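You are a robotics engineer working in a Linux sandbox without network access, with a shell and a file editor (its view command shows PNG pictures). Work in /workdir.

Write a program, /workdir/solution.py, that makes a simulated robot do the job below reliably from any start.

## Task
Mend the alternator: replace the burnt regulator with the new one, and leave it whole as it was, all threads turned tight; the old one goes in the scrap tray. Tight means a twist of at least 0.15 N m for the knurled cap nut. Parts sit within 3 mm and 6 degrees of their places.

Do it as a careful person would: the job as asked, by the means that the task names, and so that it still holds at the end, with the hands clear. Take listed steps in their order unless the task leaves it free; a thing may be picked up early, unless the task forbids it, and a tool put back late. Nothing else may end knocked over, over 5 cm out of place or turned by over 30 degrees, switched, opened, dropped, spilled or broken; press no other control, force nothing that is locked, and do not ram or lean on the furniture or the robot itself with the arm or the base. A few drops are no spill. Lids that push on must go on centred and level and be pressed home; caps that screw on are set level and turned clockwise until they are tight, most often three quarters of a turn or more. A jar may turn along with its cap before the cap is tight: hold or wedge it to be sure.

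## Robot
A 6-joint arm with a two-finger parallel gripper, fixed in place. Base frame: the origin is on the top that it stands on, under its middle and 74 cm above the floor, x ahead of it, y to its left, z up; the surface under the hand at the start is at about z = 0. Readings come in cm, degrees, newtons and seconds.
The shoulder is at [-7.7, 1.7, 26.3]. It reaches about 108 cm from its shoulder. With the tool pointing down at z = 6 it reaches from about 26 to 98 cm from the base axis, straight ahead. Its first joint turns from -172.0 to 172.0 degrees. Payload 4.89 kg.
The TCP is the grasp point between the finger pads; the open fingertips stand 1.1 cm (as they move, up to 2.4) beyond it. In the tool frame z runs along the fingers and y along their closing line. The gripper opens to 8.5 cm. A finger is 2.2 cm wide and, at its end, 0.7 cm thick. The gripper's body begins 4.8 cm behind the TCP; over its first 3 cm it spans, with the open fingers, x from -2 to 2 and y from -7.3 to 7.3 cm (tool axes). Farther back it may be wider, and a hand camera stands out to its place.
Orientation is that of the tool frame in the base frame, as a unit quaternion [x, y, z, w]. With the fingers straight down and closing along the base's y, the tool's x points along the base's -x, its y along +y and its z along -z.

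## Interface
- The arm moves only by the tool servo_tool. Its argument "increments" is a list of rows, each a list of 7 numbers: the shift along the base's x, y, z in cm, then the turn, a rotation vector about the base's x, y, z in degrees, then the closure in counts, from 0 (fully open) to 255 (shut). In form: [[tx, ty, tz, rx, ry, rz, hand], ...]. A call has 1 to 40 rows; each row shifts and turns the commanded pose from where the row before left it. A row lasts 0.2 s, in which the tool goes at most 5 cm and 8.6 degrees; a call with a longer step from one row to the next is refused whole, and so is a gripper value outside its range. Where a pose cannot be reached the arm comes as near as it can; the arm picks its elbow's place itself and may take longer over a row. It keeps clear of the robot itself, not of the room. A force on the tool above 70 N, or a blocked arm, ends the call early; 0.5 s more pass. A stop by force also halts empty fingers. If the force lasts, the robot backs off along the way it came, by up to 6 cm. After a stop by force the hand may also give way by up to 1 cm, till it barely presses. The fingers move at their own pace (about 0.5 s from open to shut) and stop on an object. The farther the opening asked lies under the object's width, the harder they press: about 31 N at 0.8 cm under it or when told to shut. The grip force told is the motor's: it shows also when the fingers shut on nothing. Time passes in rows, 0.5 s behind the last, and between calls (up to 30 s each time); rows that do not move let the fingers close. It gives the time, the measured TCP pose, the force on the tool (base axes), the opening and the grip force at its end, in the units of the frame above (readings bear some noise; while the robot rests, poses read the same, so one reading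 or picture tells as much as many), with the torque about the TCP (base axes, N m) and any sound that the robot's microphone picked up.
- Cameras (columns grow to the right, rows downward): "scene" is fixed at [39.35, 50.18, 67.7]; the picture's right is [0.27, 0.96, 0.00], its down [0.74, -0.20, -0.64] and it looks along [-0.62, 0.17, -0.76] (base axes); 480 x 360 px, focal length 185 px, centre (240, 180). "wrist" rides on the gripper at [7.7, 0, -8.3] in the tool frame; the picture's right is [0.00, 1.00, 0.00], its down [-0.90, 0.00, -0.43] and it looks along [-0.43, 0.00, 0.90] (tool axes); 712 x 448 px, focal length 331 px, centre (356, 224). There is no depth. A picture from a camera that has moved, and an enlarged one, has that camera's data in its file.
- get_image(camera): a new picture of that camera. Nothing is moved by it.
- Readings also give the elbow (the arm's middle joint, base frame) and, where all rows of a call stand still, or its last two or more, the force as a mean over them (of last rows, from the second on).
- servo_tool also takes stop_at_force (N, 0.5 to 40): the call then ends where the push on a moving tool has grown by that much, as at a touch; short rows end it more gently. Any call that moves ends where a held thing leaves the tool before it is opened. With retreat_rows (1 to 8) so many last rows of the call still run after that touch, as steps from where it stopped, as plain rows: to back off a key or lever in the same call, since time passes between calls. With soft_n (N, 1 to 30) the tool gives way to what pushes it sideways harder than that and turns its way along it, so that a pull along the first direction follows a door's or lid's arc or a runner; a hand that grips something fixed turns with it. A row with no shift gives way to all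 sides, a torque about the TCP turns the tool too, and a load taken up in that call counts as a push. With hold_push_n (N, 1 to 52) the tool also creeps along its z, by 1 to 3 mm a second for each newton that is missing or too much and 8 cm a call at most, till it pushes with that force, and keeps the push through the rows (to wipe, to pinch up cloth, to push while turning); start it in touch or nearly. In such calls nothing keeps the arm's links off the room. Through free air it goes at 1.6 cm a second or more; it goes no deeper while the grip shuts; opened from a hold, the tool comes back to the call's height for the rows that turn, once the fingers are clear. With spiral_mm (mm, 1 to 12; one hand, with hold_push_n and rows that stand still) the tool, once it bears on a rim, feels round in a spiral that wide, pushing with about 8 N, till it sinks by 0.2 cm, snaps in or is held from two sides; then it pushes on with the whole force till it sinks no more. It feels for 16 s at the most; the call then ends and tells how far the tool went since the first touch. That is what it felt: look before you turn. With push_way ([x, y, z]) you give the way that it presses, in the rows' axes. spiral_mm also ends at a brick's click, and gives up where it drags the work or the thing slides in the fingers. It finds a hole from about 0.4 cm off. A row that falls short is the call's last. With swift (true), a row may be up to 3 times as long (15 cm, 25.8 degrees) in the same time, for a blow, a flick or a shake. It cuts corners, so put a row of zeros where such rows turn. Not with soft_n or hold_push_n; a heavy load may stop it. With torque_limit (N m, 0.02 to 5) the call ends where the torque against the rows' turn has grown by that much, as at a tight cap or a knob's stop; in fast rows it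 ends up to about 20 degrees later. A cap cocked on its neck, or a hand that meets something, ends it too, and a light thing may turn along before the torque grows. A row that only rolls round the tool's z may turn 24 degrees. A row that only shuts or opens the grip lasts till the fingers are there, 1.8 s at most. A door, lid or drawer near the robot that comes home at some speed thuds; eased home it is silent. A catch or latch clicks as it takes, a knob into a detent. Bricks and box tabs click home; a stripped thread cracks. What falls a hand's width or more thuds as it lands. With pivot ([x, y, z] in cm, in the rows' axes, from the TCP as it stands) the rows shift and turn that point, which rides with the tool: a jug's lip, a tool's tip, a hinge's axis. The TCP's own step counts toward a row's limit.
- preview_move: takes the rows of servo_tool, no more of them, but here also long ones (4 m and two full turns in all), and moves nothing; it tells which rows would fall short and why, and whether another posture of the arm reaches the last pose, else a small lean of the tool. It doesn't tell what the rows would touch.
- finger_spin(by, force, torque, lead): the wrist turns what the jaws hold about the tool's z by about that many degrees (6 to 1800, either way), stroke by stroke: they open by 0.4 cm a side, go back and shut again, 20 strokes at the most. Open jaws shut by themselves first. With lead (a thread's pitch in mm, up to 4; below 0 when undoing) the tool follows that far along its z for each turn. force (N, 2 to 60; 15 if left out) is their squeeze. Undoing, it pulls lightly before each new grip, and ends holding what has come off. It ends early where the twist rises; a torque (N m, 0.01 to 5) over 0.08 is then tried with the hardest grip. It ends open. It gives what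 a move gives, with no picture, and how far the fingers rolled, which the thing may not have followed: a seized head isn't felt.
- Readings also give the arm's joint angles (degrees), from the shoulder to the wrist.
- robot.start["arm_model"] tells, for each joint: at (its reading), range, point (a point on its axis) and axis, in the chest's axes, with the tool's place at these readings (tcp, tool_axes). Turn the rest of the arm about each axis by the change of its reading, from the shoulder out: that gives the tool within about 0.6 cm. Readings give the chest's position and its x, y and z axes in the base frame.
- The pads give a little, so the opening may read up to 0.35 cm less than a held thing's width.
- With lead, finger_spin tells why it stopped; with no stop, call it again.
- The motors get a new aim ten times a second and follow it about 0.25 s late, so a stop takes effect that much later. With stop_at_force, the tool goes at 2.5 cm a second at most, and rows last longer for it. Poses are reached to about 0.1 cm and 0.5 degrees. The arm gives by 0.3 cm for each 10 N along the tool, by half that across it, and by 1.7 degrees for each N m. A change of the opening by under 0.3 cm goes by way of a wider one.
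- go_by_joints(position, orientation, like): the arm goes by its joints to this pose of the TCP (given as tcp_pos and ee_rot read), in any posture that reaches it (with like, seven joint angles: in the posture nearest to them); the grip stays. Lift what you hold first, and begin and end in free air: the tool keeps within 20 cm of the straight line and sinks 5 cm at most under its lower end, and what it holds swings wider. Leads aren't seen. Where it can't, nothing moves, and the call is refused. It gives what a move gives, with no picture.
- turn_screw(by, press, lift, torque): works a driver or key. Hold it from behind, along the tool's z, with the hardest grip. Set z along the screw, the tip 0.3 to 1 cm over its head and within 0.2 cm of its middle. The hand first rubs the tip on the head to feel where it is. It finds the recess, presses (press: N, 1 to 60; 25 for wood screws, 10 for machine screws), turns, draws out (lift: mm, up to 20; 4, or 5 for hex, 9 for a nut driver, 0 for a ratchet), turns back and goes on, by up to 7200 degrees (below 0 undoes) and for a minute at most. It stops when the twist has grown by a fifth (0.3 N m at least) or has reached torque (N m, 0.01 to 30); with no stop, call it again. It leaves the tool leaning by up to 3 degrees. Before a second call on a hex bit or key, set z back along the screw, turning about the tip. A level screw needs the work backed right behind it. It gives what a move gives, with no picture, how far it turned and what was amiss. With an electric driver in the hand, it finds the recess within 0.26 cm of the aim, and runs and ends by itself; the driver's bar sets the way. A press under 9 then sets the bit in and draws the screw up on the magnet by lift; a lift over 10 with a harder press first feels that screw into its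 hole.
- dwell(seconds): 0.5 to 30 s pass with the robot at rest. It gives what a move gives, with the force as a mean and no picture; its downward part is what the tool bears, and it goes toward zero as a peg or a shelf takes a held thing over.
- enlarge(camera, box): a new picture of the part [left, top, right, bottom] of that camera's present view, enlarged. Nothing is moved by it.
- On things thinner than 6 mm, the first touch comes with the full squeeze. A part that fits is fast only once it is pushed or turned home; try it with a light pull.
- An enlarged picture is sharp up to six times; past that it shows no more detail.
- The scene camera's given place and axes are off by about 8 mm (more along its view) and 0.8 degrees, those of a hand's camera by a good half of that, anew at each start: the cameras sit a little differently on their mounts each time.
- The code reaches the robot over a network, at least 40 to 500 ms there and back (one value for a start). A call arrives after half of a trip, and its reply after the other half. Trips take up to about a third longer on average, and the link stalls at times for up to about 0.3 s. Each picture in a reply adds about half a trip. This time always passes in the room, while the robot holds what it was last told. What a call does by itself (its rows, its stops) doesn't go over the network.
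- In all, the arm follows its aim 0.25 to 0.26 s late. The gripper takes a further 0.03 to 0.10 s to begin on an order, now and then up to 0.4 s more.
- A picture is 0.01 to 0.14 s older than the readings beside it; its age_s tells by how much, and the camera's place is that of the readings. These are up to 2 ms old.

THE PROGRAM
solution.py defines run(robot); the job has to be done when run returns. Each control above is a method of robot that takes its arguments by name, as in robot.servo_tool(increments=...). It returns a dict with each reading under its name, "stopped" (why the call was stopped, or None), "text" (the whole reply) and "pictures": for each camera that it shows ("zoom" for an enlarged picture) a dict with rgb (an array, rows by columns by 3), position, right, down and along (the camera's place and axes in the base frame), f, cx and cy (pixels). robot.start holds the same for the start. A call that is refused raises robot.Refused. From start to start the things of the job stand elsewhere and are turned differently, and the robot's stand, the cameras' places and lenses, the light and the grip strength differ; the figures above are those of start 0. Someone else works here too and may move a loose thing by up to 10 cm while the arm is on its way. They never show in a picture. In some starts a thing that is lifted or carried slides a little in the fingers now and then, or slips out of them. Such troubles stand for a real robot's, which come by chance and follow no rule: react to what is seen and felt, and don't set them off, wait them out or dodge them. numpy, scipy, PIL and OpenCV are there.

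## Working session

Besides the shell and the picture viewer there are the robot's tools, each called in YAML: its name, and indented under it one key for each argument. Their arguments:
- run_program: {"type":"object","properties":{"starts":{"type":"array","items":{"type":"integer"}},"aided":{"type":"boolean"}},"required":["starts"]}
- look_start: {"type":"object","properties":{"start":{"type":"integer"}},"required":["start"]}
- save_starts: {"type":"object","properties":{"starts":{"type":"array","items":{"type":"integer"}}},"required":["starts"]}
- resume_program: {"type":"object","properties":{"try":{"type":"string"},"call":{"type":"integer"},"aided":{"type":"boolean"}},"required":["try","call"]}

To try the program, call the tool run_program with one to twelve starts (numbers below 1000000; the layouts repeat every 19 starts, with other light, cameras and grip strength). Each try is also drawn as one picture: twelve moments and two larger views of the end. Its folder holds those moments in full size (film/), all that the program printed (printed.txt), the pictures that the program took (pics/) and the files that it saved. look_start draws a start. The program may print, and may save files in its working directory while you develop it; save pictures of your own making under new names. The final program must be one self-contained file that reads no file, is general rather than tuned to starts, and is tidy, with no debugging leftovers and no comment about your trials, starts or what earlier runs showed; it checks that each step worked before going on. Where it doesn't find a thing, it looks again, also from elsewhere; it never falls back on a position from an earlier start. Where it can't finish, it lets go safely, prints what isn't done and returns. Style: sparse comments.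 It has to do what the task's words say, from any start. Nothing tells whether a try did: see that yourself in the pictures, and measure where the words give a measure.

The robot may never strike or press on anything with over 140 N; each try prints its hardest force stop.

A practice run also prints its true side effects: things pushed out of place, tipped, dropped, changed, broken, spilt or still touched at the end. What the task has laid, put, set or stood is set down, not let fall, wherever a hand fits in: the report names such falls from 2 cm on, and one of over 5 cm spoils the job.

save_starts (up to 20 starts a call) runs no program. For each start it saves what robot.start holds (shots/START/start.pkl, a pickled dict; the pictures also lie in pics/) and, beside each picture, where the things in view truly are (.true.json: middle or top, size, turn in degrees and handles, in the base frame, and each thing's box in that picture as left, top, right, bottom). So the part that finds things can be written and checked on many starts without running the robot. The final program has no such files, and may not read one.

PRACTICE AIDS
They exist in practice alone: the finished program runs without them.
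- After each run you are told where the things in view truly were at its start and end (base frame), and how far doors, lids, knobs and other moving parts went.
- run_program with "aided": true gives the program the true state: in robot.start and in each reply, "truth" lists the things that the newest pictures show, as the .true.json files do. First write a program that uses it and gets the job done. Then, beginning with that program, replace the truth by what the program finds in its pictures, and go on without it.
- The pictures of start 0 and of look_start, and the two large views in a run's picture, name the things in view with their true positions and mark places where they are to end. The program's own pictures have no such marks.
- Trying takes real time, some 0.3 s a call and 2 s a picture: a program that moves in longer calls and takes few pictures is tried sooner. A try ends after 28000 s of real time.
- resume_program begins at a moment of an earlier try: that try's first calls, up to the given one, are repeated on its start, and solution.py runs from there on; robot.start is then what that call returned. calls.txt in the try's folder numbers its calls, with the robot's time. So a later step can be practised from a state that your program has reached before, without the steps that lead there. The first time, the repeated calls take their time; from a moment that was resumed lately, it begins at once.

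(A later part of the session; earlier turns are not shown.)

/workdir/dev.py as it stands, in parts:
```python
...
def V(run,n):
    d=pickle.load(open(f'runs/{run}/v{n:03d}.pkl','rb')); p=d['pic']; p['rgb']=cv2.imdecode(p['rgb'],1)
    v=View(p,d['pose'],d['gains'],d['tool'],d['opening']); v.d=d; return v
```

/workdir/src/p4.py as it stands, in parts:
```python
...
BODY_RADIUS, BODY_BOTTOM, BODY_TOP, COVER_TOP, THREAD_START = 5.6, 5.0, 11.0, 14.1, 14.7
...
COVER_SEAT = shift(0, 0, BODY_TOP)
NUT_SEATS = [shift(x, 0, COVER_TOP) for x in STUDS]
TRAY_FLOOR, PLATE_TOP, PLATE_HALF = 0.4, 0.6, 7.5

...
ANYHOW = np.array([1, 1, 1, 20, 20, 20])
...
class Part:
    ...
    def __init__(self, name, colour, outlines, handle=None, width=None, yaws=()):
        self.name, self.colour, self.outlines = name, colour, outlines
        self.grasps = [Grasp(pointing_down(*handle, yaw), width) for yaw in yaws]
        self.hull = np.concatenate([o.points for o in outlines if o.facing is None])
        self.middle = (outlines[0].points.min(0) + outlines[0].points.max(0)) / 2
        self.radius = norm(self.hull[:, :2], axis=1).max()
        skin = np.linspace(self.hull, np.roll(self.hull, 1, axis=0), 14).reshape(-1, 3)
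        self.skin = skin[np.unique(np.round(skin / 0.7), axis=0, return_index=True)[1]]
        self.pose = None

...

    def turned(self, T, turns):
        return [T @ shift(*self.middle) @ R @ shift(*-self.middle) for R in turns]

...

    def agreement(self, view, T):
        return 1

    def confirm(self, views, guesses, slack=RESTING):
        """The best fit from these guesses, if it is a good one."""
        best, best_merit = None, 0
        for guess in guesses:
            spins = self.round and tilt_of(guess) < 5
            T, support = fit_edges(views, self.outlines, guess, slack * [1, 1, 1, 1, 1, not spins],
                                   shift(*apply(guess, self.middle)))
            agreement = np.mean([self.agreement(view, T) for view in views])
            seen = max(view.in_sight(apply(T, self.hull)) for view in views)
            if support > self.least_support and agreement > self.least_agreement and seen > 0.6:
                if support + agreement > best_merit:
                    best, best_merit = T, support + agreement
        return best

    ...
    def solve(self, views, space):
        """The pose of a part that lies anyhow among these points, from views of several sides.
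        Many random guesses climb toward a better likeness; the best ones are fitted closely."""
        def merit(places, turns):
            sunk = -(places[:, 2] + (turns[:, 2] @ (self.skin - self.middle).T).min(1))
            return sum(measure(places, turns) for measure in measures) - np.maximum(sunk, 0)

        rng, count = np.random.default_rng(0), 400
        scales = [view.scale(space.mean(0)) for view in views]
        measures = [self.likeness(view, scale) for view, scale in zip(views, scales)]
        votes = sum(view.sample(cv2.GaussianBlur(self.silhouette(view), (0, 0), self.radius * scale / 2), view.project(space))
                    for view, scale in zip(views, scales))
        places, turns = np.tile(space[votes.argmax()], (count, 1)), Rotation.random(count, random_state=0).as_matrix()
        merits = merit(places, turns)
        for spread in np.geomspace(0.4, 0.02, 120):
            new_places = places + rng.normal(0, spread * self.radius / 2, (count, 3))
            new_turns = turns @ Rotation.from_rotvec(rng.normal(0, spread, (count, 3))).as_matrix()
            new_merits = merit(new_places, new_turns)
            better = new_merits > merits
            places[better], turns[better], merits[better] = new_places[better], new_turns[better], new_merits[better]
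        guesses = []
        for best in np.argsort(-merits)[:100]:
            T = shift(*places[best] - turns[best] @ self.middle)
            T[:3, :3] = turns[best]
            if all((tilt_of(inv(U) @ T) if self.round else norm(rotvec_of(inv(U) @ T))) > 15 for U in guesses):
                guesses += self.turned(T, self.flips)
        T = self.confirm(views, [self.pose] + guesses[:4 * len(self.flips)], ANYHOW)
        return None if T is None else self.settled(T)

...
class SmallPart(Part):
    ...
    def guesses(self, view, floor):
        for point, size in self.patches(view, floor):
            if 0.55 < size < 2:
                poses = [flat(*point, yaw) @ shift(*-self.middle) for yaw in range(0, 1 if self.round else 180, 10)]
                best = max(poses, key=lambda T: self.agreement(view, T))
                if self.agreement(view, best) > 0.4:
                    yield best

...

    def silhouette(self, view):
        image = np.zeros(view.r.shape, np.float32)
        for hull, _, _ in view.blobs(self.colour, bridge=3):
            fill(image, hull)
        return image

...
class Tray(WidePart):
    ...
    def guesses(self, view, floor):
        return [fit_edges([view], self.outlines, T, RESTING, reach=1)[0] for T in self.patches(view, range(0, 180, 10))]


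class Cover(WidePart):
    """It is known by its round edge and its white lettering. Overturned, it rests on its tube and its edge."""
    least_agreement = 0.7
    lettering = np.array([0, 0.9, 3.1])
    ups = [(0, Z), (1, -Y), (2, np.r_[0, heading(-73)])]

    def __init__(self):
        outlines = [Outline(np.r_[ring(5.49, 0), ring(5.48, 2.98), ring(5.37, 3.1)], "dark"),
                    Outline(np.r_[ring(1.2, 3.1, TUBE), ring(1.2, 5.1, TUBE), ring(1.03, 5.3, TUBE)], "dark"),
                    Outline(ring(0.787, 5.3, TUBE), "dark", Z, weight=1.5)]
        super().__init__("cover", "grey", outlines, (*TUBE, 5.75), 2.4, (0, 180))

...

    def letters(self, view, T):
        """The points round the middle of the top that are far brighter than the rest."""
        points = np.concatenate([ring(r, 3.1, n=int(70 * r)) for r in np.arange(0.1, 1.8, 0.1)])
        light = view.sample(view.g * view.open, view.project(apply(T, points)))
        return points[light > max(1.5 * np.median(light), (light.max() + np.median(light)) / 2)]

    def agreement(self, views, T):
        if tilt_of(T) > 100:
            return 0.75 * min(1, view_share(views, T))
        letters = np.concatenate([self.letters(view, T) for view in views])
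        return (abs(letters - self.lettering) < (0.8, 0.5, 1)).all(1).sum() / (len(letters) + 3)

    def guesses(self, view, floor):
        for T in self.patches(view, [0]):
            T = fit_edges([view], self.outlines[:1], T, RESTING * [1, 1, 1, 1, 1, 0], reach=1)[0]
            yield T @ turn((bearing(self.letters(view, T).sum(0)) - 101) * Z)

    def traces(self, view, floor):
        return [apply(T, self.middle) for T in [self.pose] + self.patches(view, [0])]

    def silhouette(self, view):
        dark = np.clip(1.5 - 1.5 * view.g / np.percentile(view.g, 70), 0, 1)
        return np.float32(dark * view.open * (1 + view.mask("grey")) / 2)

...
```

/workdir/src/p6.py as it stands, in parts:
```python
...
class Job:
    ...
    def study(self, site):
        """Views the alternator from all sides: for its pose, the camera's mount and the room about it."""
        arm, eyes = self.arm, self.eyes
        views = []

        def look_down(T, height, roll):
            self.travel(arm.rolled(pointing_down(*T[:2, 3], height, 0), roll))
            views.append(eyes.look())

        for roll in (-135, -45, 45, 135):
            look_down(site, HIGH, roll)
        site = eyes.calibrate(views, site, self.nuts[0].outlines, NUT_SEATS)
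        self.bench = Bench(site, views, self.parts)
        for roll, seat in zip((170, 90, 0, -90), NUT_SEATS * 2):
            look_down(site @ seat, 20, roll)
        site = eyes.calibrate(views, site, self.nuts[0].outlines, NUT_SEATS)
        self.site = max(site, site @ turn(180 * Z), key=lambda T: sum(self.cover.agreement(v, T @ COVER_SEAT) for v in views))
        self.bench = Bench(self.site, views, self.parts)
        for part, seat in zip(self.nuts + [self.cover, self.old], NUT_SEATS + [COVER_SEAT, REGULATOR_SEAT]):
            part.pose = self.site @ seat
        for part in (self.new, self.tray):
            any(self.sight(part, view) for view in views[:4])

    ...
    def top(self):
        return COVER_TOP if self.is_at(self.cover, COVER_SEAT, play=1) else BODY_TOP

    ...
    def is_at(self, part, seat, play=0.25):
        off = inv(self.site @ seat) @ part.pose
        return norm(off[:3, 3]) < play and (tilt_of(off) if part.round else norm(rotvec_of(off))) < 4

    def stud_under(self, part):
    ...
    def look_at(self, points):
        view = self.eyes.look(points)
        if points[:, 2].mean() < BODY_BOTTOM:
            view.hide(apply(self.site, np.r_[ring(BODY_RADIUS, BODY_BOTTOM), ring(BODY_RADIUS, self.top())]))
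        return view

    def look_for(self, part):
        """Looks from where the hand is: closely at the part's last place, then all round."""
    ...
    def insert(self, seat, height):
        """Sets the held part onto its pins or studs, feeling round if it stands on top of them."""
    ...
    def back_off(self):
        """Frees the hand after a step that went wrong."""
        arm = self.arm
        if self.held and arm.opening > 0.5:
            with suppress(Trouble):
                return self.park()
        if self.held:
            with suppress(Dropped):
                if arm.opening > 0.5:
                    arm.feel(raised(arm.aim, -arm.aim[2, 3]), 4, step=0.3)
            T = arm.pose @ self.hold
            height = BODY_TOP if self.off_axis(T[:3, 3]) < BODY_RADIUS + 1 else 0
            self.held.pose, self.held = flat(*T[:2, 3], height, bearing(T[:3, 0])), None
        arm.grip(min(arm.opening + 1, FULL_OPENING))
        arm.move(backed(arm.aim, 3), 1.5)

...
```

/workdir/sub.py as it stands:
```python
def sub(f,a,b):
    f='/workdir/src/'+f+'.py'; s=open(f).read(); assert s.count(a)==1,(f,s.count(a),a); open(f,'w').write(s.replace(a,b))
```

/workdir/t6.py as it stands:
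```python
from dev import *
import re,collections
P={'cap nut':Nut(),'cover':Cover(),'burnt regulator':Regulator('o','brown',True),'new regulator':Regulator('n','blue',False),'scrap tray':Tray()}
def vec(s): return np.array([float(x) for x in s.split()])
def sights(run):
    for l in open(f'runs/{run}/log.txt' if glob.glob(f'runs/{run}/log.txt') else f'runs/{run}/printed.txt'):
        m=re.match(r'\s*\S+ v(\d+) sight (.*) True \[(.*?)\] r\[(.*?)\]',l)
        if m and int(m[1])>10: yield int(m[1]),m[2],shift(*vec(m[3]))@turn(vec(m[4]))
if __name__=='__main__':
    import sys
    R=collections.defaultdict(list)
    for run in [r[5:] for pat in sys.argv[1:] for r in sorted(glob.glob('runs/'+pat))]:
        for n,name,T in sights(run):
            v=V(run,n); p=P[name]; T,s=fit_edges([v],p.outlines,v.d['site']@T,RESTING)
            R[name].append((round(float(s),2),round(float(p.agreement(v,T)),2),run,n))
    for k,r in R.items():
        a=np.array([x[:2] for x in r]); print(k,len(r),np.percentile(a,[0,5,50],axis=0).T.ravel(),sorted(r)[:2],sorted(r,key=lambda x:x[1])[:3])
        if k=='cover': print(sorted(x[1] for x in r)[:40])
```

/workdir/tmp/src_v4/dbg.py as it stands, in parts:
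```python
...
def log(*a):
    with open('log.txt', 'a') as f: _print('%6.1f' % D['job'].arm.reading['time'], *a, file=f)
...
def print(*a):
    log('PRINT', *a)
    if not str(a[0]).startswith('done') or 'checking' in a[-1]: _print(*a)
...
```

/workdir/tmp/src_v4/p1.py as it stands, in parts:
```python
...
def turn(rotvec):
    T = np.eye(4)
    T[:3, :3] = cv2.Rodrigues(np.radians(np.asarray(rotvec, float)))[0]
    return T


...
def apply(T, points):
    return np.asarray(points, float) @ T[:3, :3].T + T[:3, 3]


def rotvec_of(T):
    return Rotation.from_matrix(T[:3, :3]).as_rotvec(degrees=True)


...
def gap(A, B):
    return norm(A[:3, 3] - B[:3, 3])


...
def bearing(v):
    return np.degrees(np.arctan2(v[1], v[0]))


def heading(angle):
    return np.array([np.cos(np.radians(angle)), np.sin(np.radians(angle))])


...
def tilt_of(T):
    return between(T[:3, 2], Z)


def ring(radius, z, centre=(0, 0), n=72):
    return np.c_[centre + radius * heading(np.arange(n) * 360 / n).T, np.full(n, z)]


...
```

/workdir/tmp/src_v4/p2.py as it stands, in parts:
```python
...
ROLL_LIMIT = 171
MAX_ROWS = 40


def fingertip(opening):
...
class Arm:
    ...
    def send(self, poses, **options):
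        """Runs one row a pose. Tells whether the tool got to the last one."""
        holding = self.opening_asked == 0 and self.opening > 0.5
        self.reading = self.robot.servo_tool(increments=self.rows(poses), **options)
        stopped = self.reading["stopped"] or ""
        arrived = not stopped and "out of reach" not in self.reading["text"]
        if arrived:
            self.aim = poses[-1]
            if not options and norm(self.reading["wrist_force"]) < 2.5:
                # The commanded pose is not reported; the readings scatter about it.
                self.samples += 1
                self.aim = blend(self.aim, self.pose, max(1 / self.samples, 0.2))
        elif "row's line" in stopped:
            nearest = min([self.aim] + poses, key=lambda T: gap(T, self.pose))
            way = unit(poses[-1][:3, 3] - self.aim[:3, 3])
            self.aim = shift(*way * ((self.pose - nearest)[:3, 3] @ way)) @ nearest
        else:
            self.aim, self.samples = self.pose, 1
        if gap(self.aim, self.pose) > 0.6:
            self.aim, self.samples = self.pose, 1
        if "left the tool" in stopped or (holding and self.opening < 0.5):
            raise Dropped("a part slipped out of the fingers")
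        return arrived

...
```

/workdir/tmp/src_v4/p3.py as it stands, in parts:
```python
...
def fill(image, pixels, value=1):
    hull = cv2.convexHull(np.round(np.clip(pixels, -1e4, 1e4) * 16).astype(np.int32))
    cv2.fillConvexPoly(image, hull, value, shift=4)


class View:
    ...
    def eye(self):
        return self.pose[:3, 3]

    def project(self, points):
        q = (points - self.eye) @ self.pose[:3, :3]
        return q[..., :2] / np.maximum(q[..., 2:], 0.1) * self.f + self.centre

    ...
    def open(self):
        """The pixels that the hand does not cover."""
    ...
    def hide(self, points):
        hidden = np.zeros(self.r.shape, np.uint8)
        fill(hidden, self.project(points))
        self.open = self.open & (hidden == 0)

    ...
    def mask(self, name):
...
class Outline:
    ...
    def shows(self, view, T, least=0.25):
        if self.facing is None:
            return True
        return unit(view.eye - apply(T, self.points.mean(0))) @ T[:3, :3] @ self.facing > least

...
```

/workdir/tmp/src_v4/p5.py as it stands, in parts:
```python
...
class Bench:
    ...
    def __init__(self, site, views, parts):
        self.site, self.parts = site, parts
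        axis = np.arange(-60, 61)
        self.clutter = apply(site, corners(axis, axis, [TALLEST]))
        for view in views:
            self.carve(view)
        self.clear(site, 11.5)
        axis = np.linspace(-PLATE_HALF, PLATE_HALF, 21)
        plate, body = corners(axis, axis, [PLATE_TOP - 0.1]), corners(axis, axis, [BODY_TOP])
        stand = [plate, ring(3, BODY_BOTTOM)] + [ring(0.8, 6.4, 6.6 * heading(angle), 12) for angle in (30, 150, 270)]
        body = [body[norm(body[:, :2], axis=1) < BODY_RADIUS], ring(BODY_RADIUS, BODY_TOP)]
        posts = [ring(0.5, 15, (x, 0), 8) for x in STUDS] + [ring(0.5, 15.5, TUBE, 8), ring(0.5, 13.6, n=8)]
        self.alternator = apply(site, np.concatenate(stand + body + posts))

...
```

```bash
cd /workdir && cat >> sub.py <<'E'
def cut(f,a,b,new=''):
    s=open(f'/workdir/src/{f}.py').read(); i=s.index(a); j=s.index(b,i) if b else len(s); sub(f,s[i:j],new)
E
cat > /tmp/e.py <<'E'
import sys; sys.path.insert(0,'/workdir')
from sub import *
sub('p4','''    def agreement(self, view, T):
        return 1
''','''    def lookalikes(self, T):
        """The poses that have much the same outline as T."""
        return self.turned(T, self.flips)

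    def agreement(self, views, T):
        return 1
''')
sub('p4','agreement = np.mean([self.agreement(view, T) for view in views])','agreement = self.agreement(views, T)')
sub('p4','''                guesses += self.turned(T, self.flips)
        T = self.confirm(views, [self.pose] + guesses[:4 * len(self.flips)], ANYHOW)
''','''                guesses.append(self.lookalikes(T))
        T = self.confirm(views, sum(guesses[:4], [self.pose]), ANYHOW)
''')
sub('p4','''            if all((tilt_of(inv(U) @ T) if self.round else norm(rotvec_of(inv(U) @ T))) > 15 for U in guesses):
''','''            if all(self.angle(U, T) > 15 for group in guesses for U in group):
''')
sub('p4','''    def turned(self, T, turns):''','''    def angle(self, A, B):
        return tilt_of(inv(A) @ B) if self.round else norm(rotvec_of(inv(A) @ B))

    def turned(self, T, turns):''')
sub('p4','''                best = max(poses, key=lambda T: self.agreement(view, T))
                if self.agreement(view, best) > 0.4:''','''                best = max(poses, key=lambda T: self.agreement([view], T))
                if self.agreement([view], best) > 0.4:''')
cut('p4','''    def agreement(self, view, T):
        """How well''','    def silhouette(self, view):','''    def agreement(self, views, T):
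        """How well the pixels of the part's colour agree with the part at this pose, from 0 to 1."""
        wrong = total = 1
        for view in views:
            drawn, near = np.zeros((2, *view.r.shape), np.uint8)
            for outline in self.outlines:
                if outline.shows(view, T, least=0):
                    fill(drawn, view.project(apply(T, outline.points)), 2 if outline.colour in ("white", "yellow") else 1)
            fill(near, view.project(apply(T, self.middle + 1.4 * (self.hull - self.middle))))
            seen, drawn = view.mask(self.colour) & (near > 0), drawn * view.open
            wrong += (seen != (drawn == 1)).sum()
            total += (seen | (drawn > 0)).sum()
        return 1 - wrong / total

''')
sub('p4','''        if tilt_of(T) > 100:
            return 0.75 * min(1, view_share(views, T))
        letters''','''        views = [view for view in views if self.outlines[2].shows(view, T)]
        if not views:
            return 0.75 if apply(T, self.hull)[:, 2].min() > -0.7 else 0
        letters''')
sub('p4','''    def letters(self, view, T):''','''    def lookalikes(self, T):
        return [T, self.settled(self.turned(T, [turn(180 * X)])[0])]

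    def settled(self, T):
        return super().settled(T @ turn((bearing(T[2]) - 90) * Z) if tilt_of(T) > 140 else T)

    def letters(self, view, T):''')
sub('p4','lettering = np.array([0, 0.9, 3.1])','lettering = np.array([-0.18, 0.9, 3.1])')
sub('p4','< (0.8, 0.5, 1))','< (0.9, 0.5, 1))')
sub('p4','.sum(0)) - 101)','.sum(0)) - bearing(self.lettering))')
sub('p6','sum(self.cover.agreement(v, T @ COVER_SEAT) for v in views)','sum(self.cover.agreement([v], T @ COVER_SEAT) for v in views)')
sub('p6','''        off = inv(self.site @ seat) @ part.pose
        return norm(off[:3, 3]) < play and (tilt_of(off) if part.round else norm(rotvec_of(off))) < 4
''','''        return gap(self.site @ seat, part.pose) < play and part.angle(self.site @ seat, part.pose) < 4
''')
sub('p6','''            view.hide(apply(self.site, np.r_[ring(BODY_RADIUS, BODY_BOTTOM), ring(BODY_RADIUS, self.top())]))
''','''            view.hide(apply(self.site, np.r_[ring(BODY_RADIUS, BODY_BOTTOM), ring(BODY_RADIUS, self.top())]))
            for lug in LUGS:
                view.hide(apply(self.site, np.r_[lug, lug - Z]))
''')
sub('p4','''TRAY_FLOOR, PLATE_TOP''','''LUGS = [ring(0.9, 6.4, 6.6 * heading(angle), 12) for angle in (30, 150, 270)]
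TRAY_FLOOR, PLATE_TOP''')
sub('p5','''        stand = [plate, ring(3, BODY_BOTTOM)] + [ring(0.8, 6.4, 6.6 * heading(angle), 12) for angle in (30, 150, 270)]
''','''        stand = [plate, ring(3, BODY_BOTTOM)] + LUGS
''')
sub('p2','''MAX_ROWS = 40
''','''MAX_ROWS = 40
EMPTY = 0.15
''')
sub('p2','self.opening > 0.5','self.opening > EMPTY')
sub('p2','self.opening < 0.5','self.opening < EMPTY')
sub('p6','if self.held and arm.opening > 0.5','if self.held and arm.opening > EMPTY')
sub('p6','if arm.opening > 0.5','if arm.opening > EMPTY')
E
python3 /tmp/e.py; sed -i 's/p.agreement(v,T)/p.agreement([v],T)/' t6.py; cat > t15.py <<'E'
from t6 import *
import sys
def space(point): return point + np.mgrid[-6:6:0.2, -6:6:0.2, -3:6:0.2].reshape(3, -1).T
OFF={'cover':(0,0,2.65),'cap nut':(0,0,.8)}
def cases(pat,which):
  for run in [r[5:] for r in sorted(glob.glob('runs/'+pat))]:
    seen=set(); prev=0
    for l in open(f'runs/{run}/log.txt'):
      m=re.match(r'\s*\S+ v(\d+) examine (.*?) \[(.*?)\] (True|False).*T\[(.*)\] y(\S+) t(\S+)',l)
      if m and re.search(which,m[2]) and int(m[1])-prev>=3 and norm(vec(m[3])-vec(m[5]))<8:
        key=(tuple((vec(m[5])/3).round()),m[7])
        if key not in seen: seen.add(key); yield run,m
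      k=re.match(r'\s*\S+ v(\d+)',l)
      if k: prev=int(k[1])
if __name__=='__main__':
  for run,m in cases(*sys.argv[1:3]):
        n=int(m[1]); vs=[V(run,k) for k in (n-2,n-1,n)]; s=vs[0].d['site']; p=P[m[2]]; p.pose=np.eye(4); pt=apply(s,vec(m[3]))
        if pt[2]<5:
            for v in vs:
                v.hide(apply(s,np.r_[ring(5.6,5),ring(5.6,14.1 if 'nut' in m[2] else 11)]))
                for lug in LUGS: v.hide(apply(s,np.r_[lug,lug-Z]))
        t=time.time(); T=p.solve(vs,space(pt))
        print(run,n,m[2],m[4],None if T is None else 'err %.1f y%d t%d ag %.2f'%(norm(apply(inv(s)@T,OFF.get(m[2],(0,.3,1.1)))-vec(m[5])),bearing((inv(s)@T)[:,0]),round(tilt_of(T)),p.agreement(vs,T)),'| true y',m[6],'t',m[7],round(time.time()-t,1),flush=True)
E
(python3 t15.py '01[89]*' . > tmp/o1.txt 2>&1 &) ; python3 t15.py '022*' . ; sleep 60; cat tmp/o1.txt
```

```text
022_start14 17 cap nut True err 0.1 y39 t0 ag 0.97 | true y -11 t 0 1.1
022_start14 28 cap nut True err 0.0 y30 t0 ag 0.97 | true y 110 t 0 1.0
022_start14 41 cover False err 0.0 y0 t0 ag 0.98 | true y 0 t 0 4.3
022_start14 78 cover False err 0.0 y89 t59 ag 0.88 | true y 90 t 60 4.0
022_start15 17 cap nut True err 0.1 y26 t0 ag 0.95 | true y 49 t 0 0.9
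022_start15 28 cap nut True err 0.1 y99 t0 ag 0.96 | true y 140 t 0 1.1
022_start15 46 cover True err 0.0 y-10 t12 ag 0.98 | true y -11 t 11 3.9
022_start15 62 burnt regulator True err 0.1 y-3 t90 ag 0.86 | true y -4 t 90 3.7
022_start15 83 new regulator True err 0.0 y-46 t0 ag 0.98 | true y -46 t 0 2.4
022_start15 91 new regulator True err 0.0 y67 t90 ag 0.90 | true y 67 t 90 1.8
022_start15 121 cover False err 0.0 y-9 t163 ag 0.75 | true y 2 t 163 3.8
022_start16 19 cap nut True None | true y -100 t 90 1.5
022_start16 34 cap nut True err 0.0 y-95 t0 ag 0.96 | true y 152 t 0 1.0
022_start17 40 cap nut False err 0.1 y-91 t180 ag 0.85 | true y -135 t 180 1.1
018_start14 19 cap nut True err 0.0 y-176 t180 ag 0.92 | true y 81 t 180 1.0
018_start14 26 cap nut True err 0.1 y-156 t90 ag 0.94 | true y 46 t 90 1.4
018_start14 54 cap nut True err 0.0 y29 t0 ag 0.96 | true y 99 t 0 0.9
018_start14 67 cap nut True err 0.1 y-119 t90 ag 0.95 | true y -77 t 90 1.2
018_start14 94 cap nut True None | true y 113 t 90 1.0
018_start14 102 cap nut True None | true y -99 t 90 1.2
018_start14 116 cap nut True err 0.0 y-149 t0 ag 0.96 | true y -174 t 0 1.0
018_start14 132 burnt regulator False err 0.1 y0 t0 ag 0.90 | true y 0 t 0 4.2
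018_start14 145 new regulator False err 0.1 y-123 t0 ag 0.97 | true y -123 t 0 3.2
018_start14 153 new regulator True err 0.1 y-28 t90 ag 0.89 | true y -29 t 90 2.5
018_start14 160 new regulator True err 0.1 y-28 t90 ag 0.89 | true y -29 t 90 2.5
018_start15 25 cap nut True err 0.1 y1 t90 ag 0.96 | true y 88 t 90 1.3
018_start15 32 cap nut True err 0.1 y96 t90 ag 0.96 | true y 92 t 90 1.2
018_start15 60 cap nut True err 0.0 y-161 t0 ag 0.96 | true y -56 t 0 1.0
018_start15 72 cap nut True err 0.1 y-148 t0 ag 0.96 | true y -25 t 0 1.0
018_start15 88 burnt regulator False err 0.0 y0 t0 ag 0.90 | true y 1 t 0 4.0
018_start15 102 new regulator True err 0.0 y-110 t0 ag 0.97 | true y -110 t 0 3.8
018_start15 113 new regulator True err 0.1 y101 t180 ag 0.96 | true y 101 t 180 3.2
018_start15 120 new regulator True err 0.0 y101 t90 ag 0.91 | true y 101 t 90 2.5
018_start15 127 new regulator True err 0.0 y-49 t0 ag 0.97 | true y -49 t 0 2.5
018_start15 134 new regulator True err 0.1 y-36 t0 ag 0.96 | true y -36 t 0 2.5
018_start16 19 cap nut True err 0.0 y-144 t180 ag 0.94 | true y 92 t 180 0.9
018_start16 26 cap nut True None | true y 144 t 90 1.2
018_start16 68 cap nut True err 0.0 y-176 t0 ag 0.97 | true y -68 t 0 0.9
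018_start16 80 cap nut True err 0.0 y-168 t0 ag 0.97 | true y 158 t 0 0.9
018_start16 98 burnt regulator False err 6.9 y24 t180 ag 0.88 | true y -50 t 0 3.4
019_start14 17 cap nut True err 0.0 y-157 t0 ag 0.96 | true y 22 t 0 0.9
019_start14 28 cap nut True err 0.0 y49 t0 ag 0.97 | true y 121 t 0 0.9
019_start14 44 burnt regulator True err 0.0 y0 t0 ag 0.90 | true y 0 t 0 3.9
019_start14 57 new regulator True err 0.1 y-113 t0 ag 0.98 | true y -114 t 0 1.7
019_start14 64 new regulator True err 0.0 y-52 t0 ag 0.95 | true y -53 t 0 3.4
019_start15 28 cap nut True err 0.0 y46 t180 ag 0.91 | true y 156 t 180 0.8
019_start16 17 cap nut True err 0.1 y-37 t0 ag 0.97 | true y 54 t 0 0.9
019_start16 28 cap nut True err 0.1 y61 t0 ag 0.96 | true y -22 t 0 0.9
019_start16 46 burnt regulator True err 0.0 y-55 t90 ag 0.80 | true y 125 t 90 3.8
019_start16 56 burnt regulator True err 0.0 y-49 t90 ag 0.83 | true y -50 t 90 2.1
019_start16 134 new regulator True err 0.0 y-170 t0 ag 0.97 | true y -171 t 0 2.2
019_start16 145 new regulator True err 0.1 y-26 t90 ag 0.88 | true y -26 t 90 1.8
019_start18 19 cap nut True err 0.0 y119 t90 ag 0.94 | true y 116 t 90 1.3
019_start18 34 cap nut True err 0.0 y78 t0 ag 0.96 | true y 117 t 0 0.9
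019_start18 54 burnt regulator True err 0.0 y3 t0 ag 0.83 | true y 4 t 0 2.2
019_start18 69 new regulator True err 0.1 y83 t90 ag 0.90 | true y 83 t 90 2.0
019_start18 83 new regulator True err 0.0 y-49 t0 ag 0.97 | true y -50 t 0 2.3
019_start18 105 cap nut True None | true y -101 t 90 1.2
019_start18 131 cap nut True err 0.1 y-154 t0 ag 0.96 | true y 134 t 0 0.9
```

```bash
cd /workdir && cat > /tmp/e.py <<'E'
import sys; sys.path.insert(0,'/workdir')
from sub import *
sub('p4','np.round(skin / 0.7)','np.round(skin / min(0.7, self.radius / 4))')
E
python3 /tmp/e.py; sed -i "s/key=(tuple((vec(m\[5\])\/3).round()),m\[7\])/key=(tuple((vec(m[5])\/3).round()),m[7],m[6])/" t15.py; python3 t15.py '0[12][892]*' nut | grep 't 90\|t 180' | cut -d' ' -f1,2,6-11,16 | paste - - -
```

```text
Traceback (most recent call last):
  File "/workdir/t15.py", line 16, in <module>
    for run,m in cases(*sys.argv[1:3]):
                 ~~~~~^^^^^^^^^^^^^^^^
  File "/workdir/t15.py", line 8, in cases
    for l in open(f'runs/{run}/log.txt'):
             ~~~~^^^^^^^^^^^^^^^^^^^^^^^
FileNotFoundError: [Errno 2] No such file or directory: 'runs/012_start3/log.txt'
```

```bash
cd /workdir && (python3 t15.py '01[89]*' nut; python3 t15.py '022*' nut) | grep 't 90\|t 180' | cut -d' ' -f1,2,6,7,9,11,18 | paste - - -
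```

```text
018_start14 19 err 0.0 t180 0.92 1.6	018_start14 26 err 0.1 t90 0.94 1.3	018_start14 33 err 0.0 t90 0.96 1.3
018_start14 40 None | y t	018_start14 47 None | y t	018_start14 67 None | y t
018_start14 94 None | y t	018_start14 102 None | y t	018_start14 109 None | y t
018_start15 25 err 0.1 t90 0.96 1.4	018_start15 32 err 0.1 t90 0.96 1.4	018_start15 39 err 0.1 t90 0.95 1.2
018_start15 46 err 0.1 t90 0.95 1.5	018_start15 53 None | y t	018_start16 19 err 0.0 t180 0.94 1.4
018_start16 26 None | y t	018_start16 33 err 0.0 t90 0.95 1.3	018_start16 40 None | y t
018_start16 47 err 0.1 t90 0.96 1.2	018_start16 54 err 0.1 t90 0.95 1.3	018_start16 61 err 0.1 t90 0.95 1.2
019_start15 28 err 0.0 t180 0.91 1.4	019_start18 19 err 0.0 t90 0.94 1.2	019_start18 105 err 0.1 t90 0.95 1.3
022_start16 19 None | y t	022_start17 40 err 0.1 t180 0.85 1.5	
```

```bash
cd /workdir && ls && wc -l src/*.py && cat src/p4.py
```

```text
build.py
cal_test.py
cal_test2.py
dev.py
ld.py
lg.sh
lib0.py
mont.py
pics
runs
shots
solution.py
src
start0
sub.py
t1.py
t10.py
t11.py
t12.py
t13.py
t14.py
t15.py
t2.py
t3.py
t4.py
t5.py
t6.py
t7.py
t8.py
t9.py
tab.py
tmp
   73 src/dbg.py
  126 src/p1.py
  197 src/p2.py
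  291 src/p3.py
  330 src/p4.py
   99 src/p5.py
  519 src/p6.py
   40 src/x1.py
   25 src/x2.py
   29 src/x3.py
   15 src/x4.py
 1744 total
# ---------------------------------------------------------------- the parts

# The alternator's frame: x along its studs, y toward the B+ tube, z up from the bench.
STUDS = (-4.2, 4.2)
TUBE = (0, 3.1)
BODY_RADIUS, BODY_BOTTOM, BODY_TOP, COVER_TOP, THREAD_START = 5.6, 5.0, 11.0, 14.1, 14.7
REGULATOR_SEAT = shift(0, -2.9, BODY_TOP)
COVER_SEAT = shift(0, 0, BODY_TOP)
NUT_SEATS = [shift(x, 0, COVER_TOP) for x in STUDS]
LUGS = [ring(0.9, 6.4, 6.6 * heading(angle), 12) for angle in (30, 150, 270)]
TRAY_FLOOR, PLATE_TOP, PLATE_HALF = 0.4, 0.6, 7.5

RESTING = np.array([1, 1, 0, 0, 0, 15])
ANYHOW = np.array([1, 1, 1, 20, 20, 20])
ON_THREAD = np.array([0, 0, 1, 0, 0, 0])
REGRASP = 20


class Part:
    """A loose thing. Its frame lies under its middle; pose is where it was last known.
    ups are the sides that can be up, each with the number of regrasps that set it upright."""
    round = False
    least_support, least_agreement = 0.6, 0
    twins = [np.eye(4)]
    flips = [np.eye(4)]
    ups = [(0, Z)]

    def __init__(self, name, colour, outlines, handle=None, width=None, yaws=()):
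        self.name, self.colour, self.outlines = name, colour, outlines
        self.grasps = [Grasp(pointing_down(*handle, yaw), width) for yaw in yaws]
        self.hull = np.concatenate([o.points for o in outlines if o.facing is None])
        self.middle = (outlines[0].points.min(0) + outlines[0].points.max(0)) / 2
        self.radius = norm(self.hull[:, :2], axis=1).max()
        skin = np.linspace(self.hull, np.roll(self.hull, 1, axis=0), 14).reshape(-1, 3)
        self.skin = skin[np.unique(np.round(skin / min(0.7, self.radius / 4)), axis=0, return_index=True)[1]]
        self.pose = None

    @property
    def centre(self):
        return apply(self.pose, self.middle)

    def surroundings(self, T):
        return apply(T, self.hull + 1.2 * unit(self.hull - self.middle))

    def angle(self, A, B):
        return tilt_of(inv(A) @ B) if self.round else norm(rotvec_of(inv(A) @ B))

    def turned(self, T, turns):
        return [T @ shift(*self.middle) @ R @ shift(*-self.middle) for R in turns]

    def resting(self, T, up):
        """The pose tipped till this direction of the part is upward, and let down onto the bench."""
        T = self.turned(T, [swing(up, T[2, :3])])[0]
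        return raised(T, -apply(T, self.hull)[:, 2].min())

    def settled(self, T):
        """A measured pose, freed of its noise where the part lies flat on one side."""
        if self.round:
            T = T @ turn(bearing(T[2]) * Z)
        for _, up in self.ups:
            if between(up, T[2, :3]) < 5:
                rest = self.resting(T, up)
                height = (apply(T, self.middle) - apply(rest, self.middle))[2]
                return raised(rest, height) if height > 0.2 else rest
        return T

    def lookalikes(self, T):
        """The poses that have much the same outline as T."""
        return self.turned(T, self.flips)

    def agreement(self, views, T):
        return 1

    def confirm(self, views, guesses, slack=RESTING):
        """The best fit from these guesses, if it is a good one."""
        best, best_merit = None, 0
        for guess in guesses:
            spins = self.round and tilt_of(guess) < 5
            T, support = fit_edges(views, self.outlines, guess, slack * [1, 1, 1, 1, 1, not spins],
                                   shift(*apply(guess, self.middle)))
            agreement = self.agreement(views, T)
            seen = max(view.in_sight(apply(T, self.hull)) for view in views)
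            if support > self.least_support and agreement > self.least_agreement and seen > 0.6:
                if support + agreement > best_merit:
                    best, best_merit = T, support + agreement
        return best

    def sightings(self, view, floor):
        """The poses at which this view shows such a part upright. floor tells the height under a pixel."""
        fits = [self.confirm([view], self.turned(T, self.twins)) for T in self.guesses(view, floor)]
        return [T for T in fits if T is not None]

    def traces(self, view, floor):
        """Points at which such a part may lie in some other way."""
        return []

    def likeness(self, view, scale):
        """A function that tells, for many places and turns at once, how well the part fills its silhouette."""
        ways, margin = heading(np.arange(0, 360, 15)), (0.2 + 0.05 * self.radius) * scale
        image = cv2.GaussianBlur(self.silhouette(view), (0, 0), margin)

        def measure(places, turns):
            pixels = view.project(places[:, None] + (self.skin - self.middle) @ turns.transpose(0, 2, 1))
            edge = np.take_along_axis(pixels, (pixels @ ways).argmax(1)[..., None], axis=1)
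            core = (edge + edge.mean(1, keepdims=True)) / 2
            inside, outside = view.sample(image, edge - margin * ways.T), view.sample(image, edge + margin * ways.T)
            return (inside - outside + view.sample(image, core) / 2).mean(1)

        return measure

    def solve(self, views, space):
        """The pose of a part that lies anyhow among these points, from views of several sides.
        Many random guesses climb toward a better likeness; the best ones are fitted closely."""
        def merit(places, turns):
            sunk = -(places[:, 2] + (turns[:, 2] @ (self.skin - self.middle).T).min(1))
            return sum(measure(places, turns) for measure in measures) - np.maximum(sunk, 0)

        rng, count = np.random.default_rng(0), 400
        scales = [view.scale(space.mean(0)) for view in views]
        measures = [self.likeness(view, scale) for view, scale in zip(views, scales)]
        votes = sum(view.sample(cv2.GaussianBlur(self.silhouette(view), (0, 0), self.radius * scale / 2), view.project(space))
                    for view, scale in zip(views, scales))
        places, turns = np.tile(space[votes.argmax()], (count, 1)), Rotation.random(count, random_state=0).as_matrix()
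        merits = merit(places, turns)
        for spread in np.geomspace(0.4, 0.02, 120):
            new_places = places + rng.normal(0, spread * self.radius / 2, (count, 3))
            new_turns = turns @ Rotation.from_rotvec(rng.normal(0, spread, (count, 3))).as_matrix()
            new_merits = merit(new_places, new_turns)
            better = new_merits > merits
            places[better], turns[better], merits[better] = new_places[better], new_turns[better], new_merits[better]
        guesses = []
        for best in np.argsort(-merits)[:100]:
            T = shift(*places[best] - turns[best] @ self.middle)
            T[:3, :3] = turns[best]
            if all(self.angle(U, T) > 15 for group in guesses for U in group):
                guesses.append(self.lookalikes(T))
        T = self.confirm(views, sum(guesses[:4], [self.pose]), ANYHOW)
        return None if T is None else self.settled(T)

    def makeshift(self, tools, width):
        """Grasps from these poses of the tool, each with the best side that it can put the part down on."""
        rests = [(rank, up, self.resting(np.eye(4), up)) for rank, up in self.ups]
        for T, flaw in tools:
            ways = [Grasp(T, width, up, flaw + REGRASP * rank + between(T[:3, 2], -up) / 30)
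                    for rank, up, rest in rests if abs(up @ T[:3, 1]) < 0.1 and stays_above(rest @ T, width)]
            yield from sorted(ways, key=lambda grasp: grasp.flaw)[:1]


class SmallPart(Part):
    least_support, least_agreement = 0.68, 0.82

    def patches(self, view, floor):
        for _, pixel, area in view.blobs(self.colour, bridge=round(view.f / 160)):
            point = view.at_height(pixel, floor(view, pixel) + self.middle[2])
            yield point, view.true_area(area, point) / self.area

    def traces(self, view, floor):
        return [point for point, size in self.patches(view, floor) if 0.4 < size < 4]

    def guesses(self, view, floor):
        for point, size in self.patches(view, floor):
            if 0.55 < size < 2:
                poses = [flat(*point, yaw) @ shift(*-self.middle) for yaw in range(0, 1 if self.round else 180, 10)]
                best = max(poses, key=lambda T: self.agreement([view], T))
                if self.agreement([view], best) > 0.4:
                    yield best

    def agreement(self, views, T):
        """How well the pixels of the part's colour agree with the part at this pose, from 0 to 1."""
        wrong = total = 1
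        for view in views:
            drawn, near = np.zeros((2, *view.r.shape), np.uint8)
            for outline in self.outlines:
                if outline.shows(view, T, least=0):
                    fill(drawn, view.project(apply(T, outline.points)), 2 if outline.colour in ("white", "yellow") else 1)
            fill(near, view.project(apply(T, self.middle + 1.4 * (self.hull - self.middle))))
            seen, drawn = view.mask(self.colour) & (near > 0), drawn * view.open
            wrong += (seen != (drawn == 1)).sum()
            total += (seen | (drawn > 0)).sum()
        return 1 - wrong / total

    def silhouette(self, view):
        image = np.zeros(view.r.shape, np.float32)
        for hull, _, _ in view.blobs(self.colour, bridge=3):
            fill(image, hull)
        return image

    def pinches_along(self, axis, width):
        """Makeshift grasps that close along this axis, from all round it."""
        about = shift(*self.middle) @ swing(Y, axis)
        return self.makeshift([(backed(about @ turn(angle * Y) @ turn(yaw * Z), fingertip(width) - bite), 4 * (1 - bite))
                               for angle, yaw, bite in product(range(0, 360, 18), (0, 180), (0.55, 0.2))], width)


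class Nut(SmallPart):
    round = True
    area = 4.3
    flips = [np.eye(4), turn(180 * X)]
    ups = [(0, Z)] + [(1, side) for side in ring(1, 0, n=24)] + [(2, -Z)]

    def __init__(self):
        outlines = [Outline(np.r_[ring(1.06, 0), ring(1.06, 1.47), ring(0.95, 1.6)], "red"),
                    Outline(ring(0.9, 0), "yellow", -Z)]
        super().__init__("cap nut", "reddish", outlines, (0, 0, 2.65), 2.2, range(0, 360, 30))

    @cached_property
    def pinches(self):
        across = [grasp for axis in ring(1, 0, n=24)[:12] for grasp in self.pinches_along(axis, 2.2)]
        return [*across, *self.pinches_along(Z, 1.6)]


class Regulator(SmallPart):
    area = 10
    twins = [np.eye(4), turn(180 * Z)]
    flips = [turn(roll * X) @ turn(yaw * Z) for roll in (0, 90, 180, 270) for yaw in (0, 180)]
    ups = [(0, Z), (1, Y), (2, -Z), (2, X), (2, -X)]

    def __init__(self, name, colour, scorched):
        layers = ((0.06, 0), (0, 0.06), (0, 2.14), (0.06, 2.2))
        outlines = [Outline(np.concatenate([rounded(2.19 - c, 0.9 - c, 0.25 - c, z) for c, z in layers]), colour),
                    Outline(corners((-0.59, 0.59), (0.8, 1.44), (0.09, 2.08)), colour),
                    Outline(corners((-1, 1), (-0.7, 0.7), (2.2,)), "white", Z, weight=not scorched)]
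        outlines += [Outline(ring(0.285, 2.2, (x, 0), 24), "dark", Z) for x in (-1.5, 1.5)]
        super().__init__(name, colour, outlines, (0, 0, 2.6), 4.4, (90, -90))
        if scorched:
            self.least_agreement = 0.5
            self.ups = [(0, up) for _, up in self.ups]

    @cached_property
    def pinches(self):
        return [*self.pinches_along(X, 4.4), *self.pinches_along(Z, 2.2)]


class WidePart(Part):
    def patches(self, view, yaws):
        """Poses on the bench at which the part's top covers a grey patch with none around it."""
        cell, top = 0.4, 2 * self.middle[2]
        axis = np.arange(-50, 50, cell)
        ground = np.dstack(np.meshgrid(axis + view.eye[0], axis + view.eye[1], top))
        pixels = view.project(ground)
        grey, bench = (view.sample(view.mask(name), pixels) for name in ("grey", "bench"))
        scores = []
        for yaw in yaws:
            inside = np.zeros((51, 51), np.uint8)
            fill(inside, apply(turn(yaw * Z), self.hull)[:, :2] / cell + 25)
            around = cv2.dilate(inside, cv2.getStructuringElement(cv2.MORPH_ELLIPSE, (9, 9))) - inside
            inside, around = inside / inside.sum(), around / around.sum()
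            scores.append(cv2.filter2D(grey, -1, inside - around / 2) + cv2.filter2D(bench, -1, around / 2) - 0.5)
        best = np.max(scores, axis=0)
        peaks = np.argwhere((best == ndimage.maximum_filter(best, 21)) & (best > 0.4))
        return [flat(*ground[i, j, :2], 0, yaws[np.argmax([s[i, j] for s in scores])]) for i, j in peaks[:12]]


class Tray(WidePart):
    least_support = 0.74

    def __init__(self):
        rim = rounded(6, 5, 1, 2.8)
        outlines = [Outline(np.r_[rounded(6, 5, 1, 0), rim], "grey", weight=0), Outline(rim, "grey", Z)]
        super().__init__("scrap tray", "grey", outlines)

    def guesses(self, view, floor):
        return [fit_edges([view], self.outlines, T, RESTING, reach=1)[0] for T in self.patches(view, range(0, 180, 10))]


class Cover(WidePart):
    """It is known by its round edge and its white lettering. Overturned, it rests on its tube and its edge."""
    least_agreement = 0.7
    lettering = np.array([-0.18, 0.9, 3.1])
    ups = [(0, Z), (1, -Y), (2, np.r_[0, heading(-73)])]

    def __init__(self):
        outlines = [Outline(np.r_[ring(5.49, 0), ring(5.48, 2.98), ring(5.37, 3.1)], "dark"),
                    Outline(np.r_[ring(1.2, 3.1, TUBE), ring(1.2, 5.1, TUBE), ring(1.03, 5.3, TUBE)], "dark"),
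                    Outline(ring(0.787, 5.3, TUBE), "dark", Z, weight=1.5)]
        super().__init__("cover", "grey", outlines, (*TUBE, 5.75), 2.4, (0, 180))

    @cached_property
    def pinches(self):
        tube = [(backed(pointing_down(*TUBE, 4.4, yaw) @ turn(lean * Y), 1.8), 1)
                for yaw, lean in product(range(0, 360, 30), (-37, -20, 0, 20, 37))]
        wall = [(backed(shift(x, 0, 0.3) @ turn(lean * X) @ turn(yaw * Z), 1.6), 1)
                for x, lean, yaw in product((-5.3, 5.3), (-36, -18, 0, 18), (90, -90))]
        return [*self.makeshift(tube, 2.4), *self.makeshift(wall, 0.5)]

    def lookalikes(self, T):
        return [T, self.settled(self.turned(T, [turn(180 * X)])[0])]

    def settled(self, T):
        return super().settled(T @ turn((bearing(T[2]) - 90) * Z) if tilt_of(T) > 140 else T)

    def letters(self, view, T):
        """The points round the middle of the top that are far brighter than the rest."""
        points = np.concatenate([ring(r, 3.1, n=int(70 * r)) for r in np.arange(0.1, 1.8, 0.1)])
        light = view.sample(view.g * view.open, view.project(apply(T, points)))
        return points[light > max(1.5 * np.median(light), (light.max() + np.median(light)) / 2)]

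    def agreement(self, views, T):
        views = [view for view in views if self.outlines[2].shows(view, T)]
        if not views:
            return 0.75 if apply(T, self.hull)[:, 2].min() > -0.7 else 0
        letters = np.concatenate([self.letters(view, T) for view in views])
        return (abs(letters - self.lettering) < (0.9, 0.5, 1)).all(1).sum() / (len(letters) + 3)

    def guesses(self, view, floor):
        for T in self.patches(view, [0]):
            T = fit_edges([view], self.outlines[:1], T, RESTING * [1, 1, 1, 1, 1, 0], reach=1)[0]
            yield T @ turn((bearing(self.letters(view, T).sum(0)) - bearing(self.lettering)) * Z)

    def traces(self, view, floor):
        return [apply(T, self.middle) for T in [self.pose] + self.patches(view, [0])]

    def silhouette(self, view):
        dark = np.clip(1.5 - 1.5 * view.g / np.percentile(view.g, 70), 0, 1)
        return np.float32(dark * view.open * (1 + view.mask("grey")) / 2)

    def likeness(self, view, scale):
        light = np.log(view.g + 8)
        strokes = cv2.morphologyEx(light, cv2.MORPH_TOPHAT, np.ones((3, 3), np.uint8), iterations=int(0.2 * scale) + 1)
        strokes = cv2.GaussianBlur(strokes ** 2 * view.mask("grey"), (0, 0), 0.45 * scale)
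        outline = super().likeness(view, scale)

        def measure(places, turns):
            facing = ((view.eye - places) * turns[:, :, 2]).sum(1) > 0
            letters = view.sample(strokes, view.project(places + turns @ (self.lettering - self.middle)))
            return outline(places, turns) + facing * np.minimum(letters, 0.25)

        return measure
```

```bash
cd /workdir && cat t15.py && cat build.py && cat sub.py && cat lg.sh
```

```text
from t6 import *
import sys
def space(point): return point + np.mgrid[-6:6:0.2, -6:6:0.2, -3:6:0.2].reshape(3, -1).T
OFF={'cover':(0,0,2.65),'cap nut':(0,0,.8)}
def cases(pat,which):
  for run in [r[5:] for r in sorted(glob.glob('runs/'+pat))]:
    seen=set(); prev=0
    for l in open(f'runs/{run}/log.txt'):
      m=re.match(r'\s*\S+ v(\d+) examine (.*?) \[(.*?)\] (True|False).*T\[(.*)\] y(\S+) t(\S+)',l)
      if m and re.search(which,m[2]) and int(m[1])-prev>=3 and norm(vec(m[3])-vec(m[5]))<8:
        key=(tuple((vec(m[5])/3).round()),m[7],m[6])
        if key not in seen: seen.add(key); yield run,m
      k=re.match(r'\s*\S+ v(\d+)',l)
      if k: prev=int(k[1])
if __name__=='__main__':
  for run,m in cases(*sys.argv[1:3]):
        n=int(m[1]); vs=[V(run,k) for k in (n-2,n-1,n)]; s=vs[0].d['site']; p=P[m[2]]; p.pose=np.eye(4); pt=apply(s,vec(m[3]))
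        if pt[2]<5:
            for v in vs:
                v.hide(apply(s,np.r_[ring(5.6,5),ring(5.6,14.1 if 'nut' in m[2] else 11)]))
                for lug in LUGS: v.hide(apply(s,np.r_[lug,lug-Z]))
        t=time.time(); T=p.solve(vs,space(pt))
        print(run,n,m[2],m[4],None if T is None else 'err %.1f y%d t%d ag %.2f'%(norm(apply(inv(s)@T,OFF.get(m[2],(0,.3,1.1)))-vec(m[5])),bearing((inv(s)@T)[:,0]),round(tilt_of(T)),p.agreement(vs,T)),'| true y',m[6],'t',m[7],round(time.time()-t,1),flush=True)
import sys,glob
s=''.join(open(f).read() for f in sorted(glob.glob('/workdir/src/p?.py')))
for extra in sys.argv[1:]: s+=open(f'/workdir/src/{extra}.py').read()
compile(s,'solution.py','exec')
open('/workdir/solution.py','w').write(s); print(s.count('\n'),'lines')
def sub(f,a,b):
    f='/workdir/src/'+f+'.py'; s=open(f).read(); assert s.count(a)==1,(f,s.count(a),a); open(f,'w').write(s.replace(a,b))
def cut(f,a,b,new=''):
    s=open(f'/workdir/src/{f}.py').read(); i=s.index(a); j=s.index(b,i) if b else len(s); sub(f,s[i:j],new)
#!/bin/bash
# usage: lg.sh run [pattern]
grep -hE "${2:-.}" runs/$1/log.txt | sed -e 's/| wrist_force[^|]*//; s/| ft_torque[^|]*//; s/| mean force[^|]*//; s/| grip_force[^|]*//; s/the commanded pose is now the measured one//; s/  */ /g' | cut -c1-${3:-250}
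```

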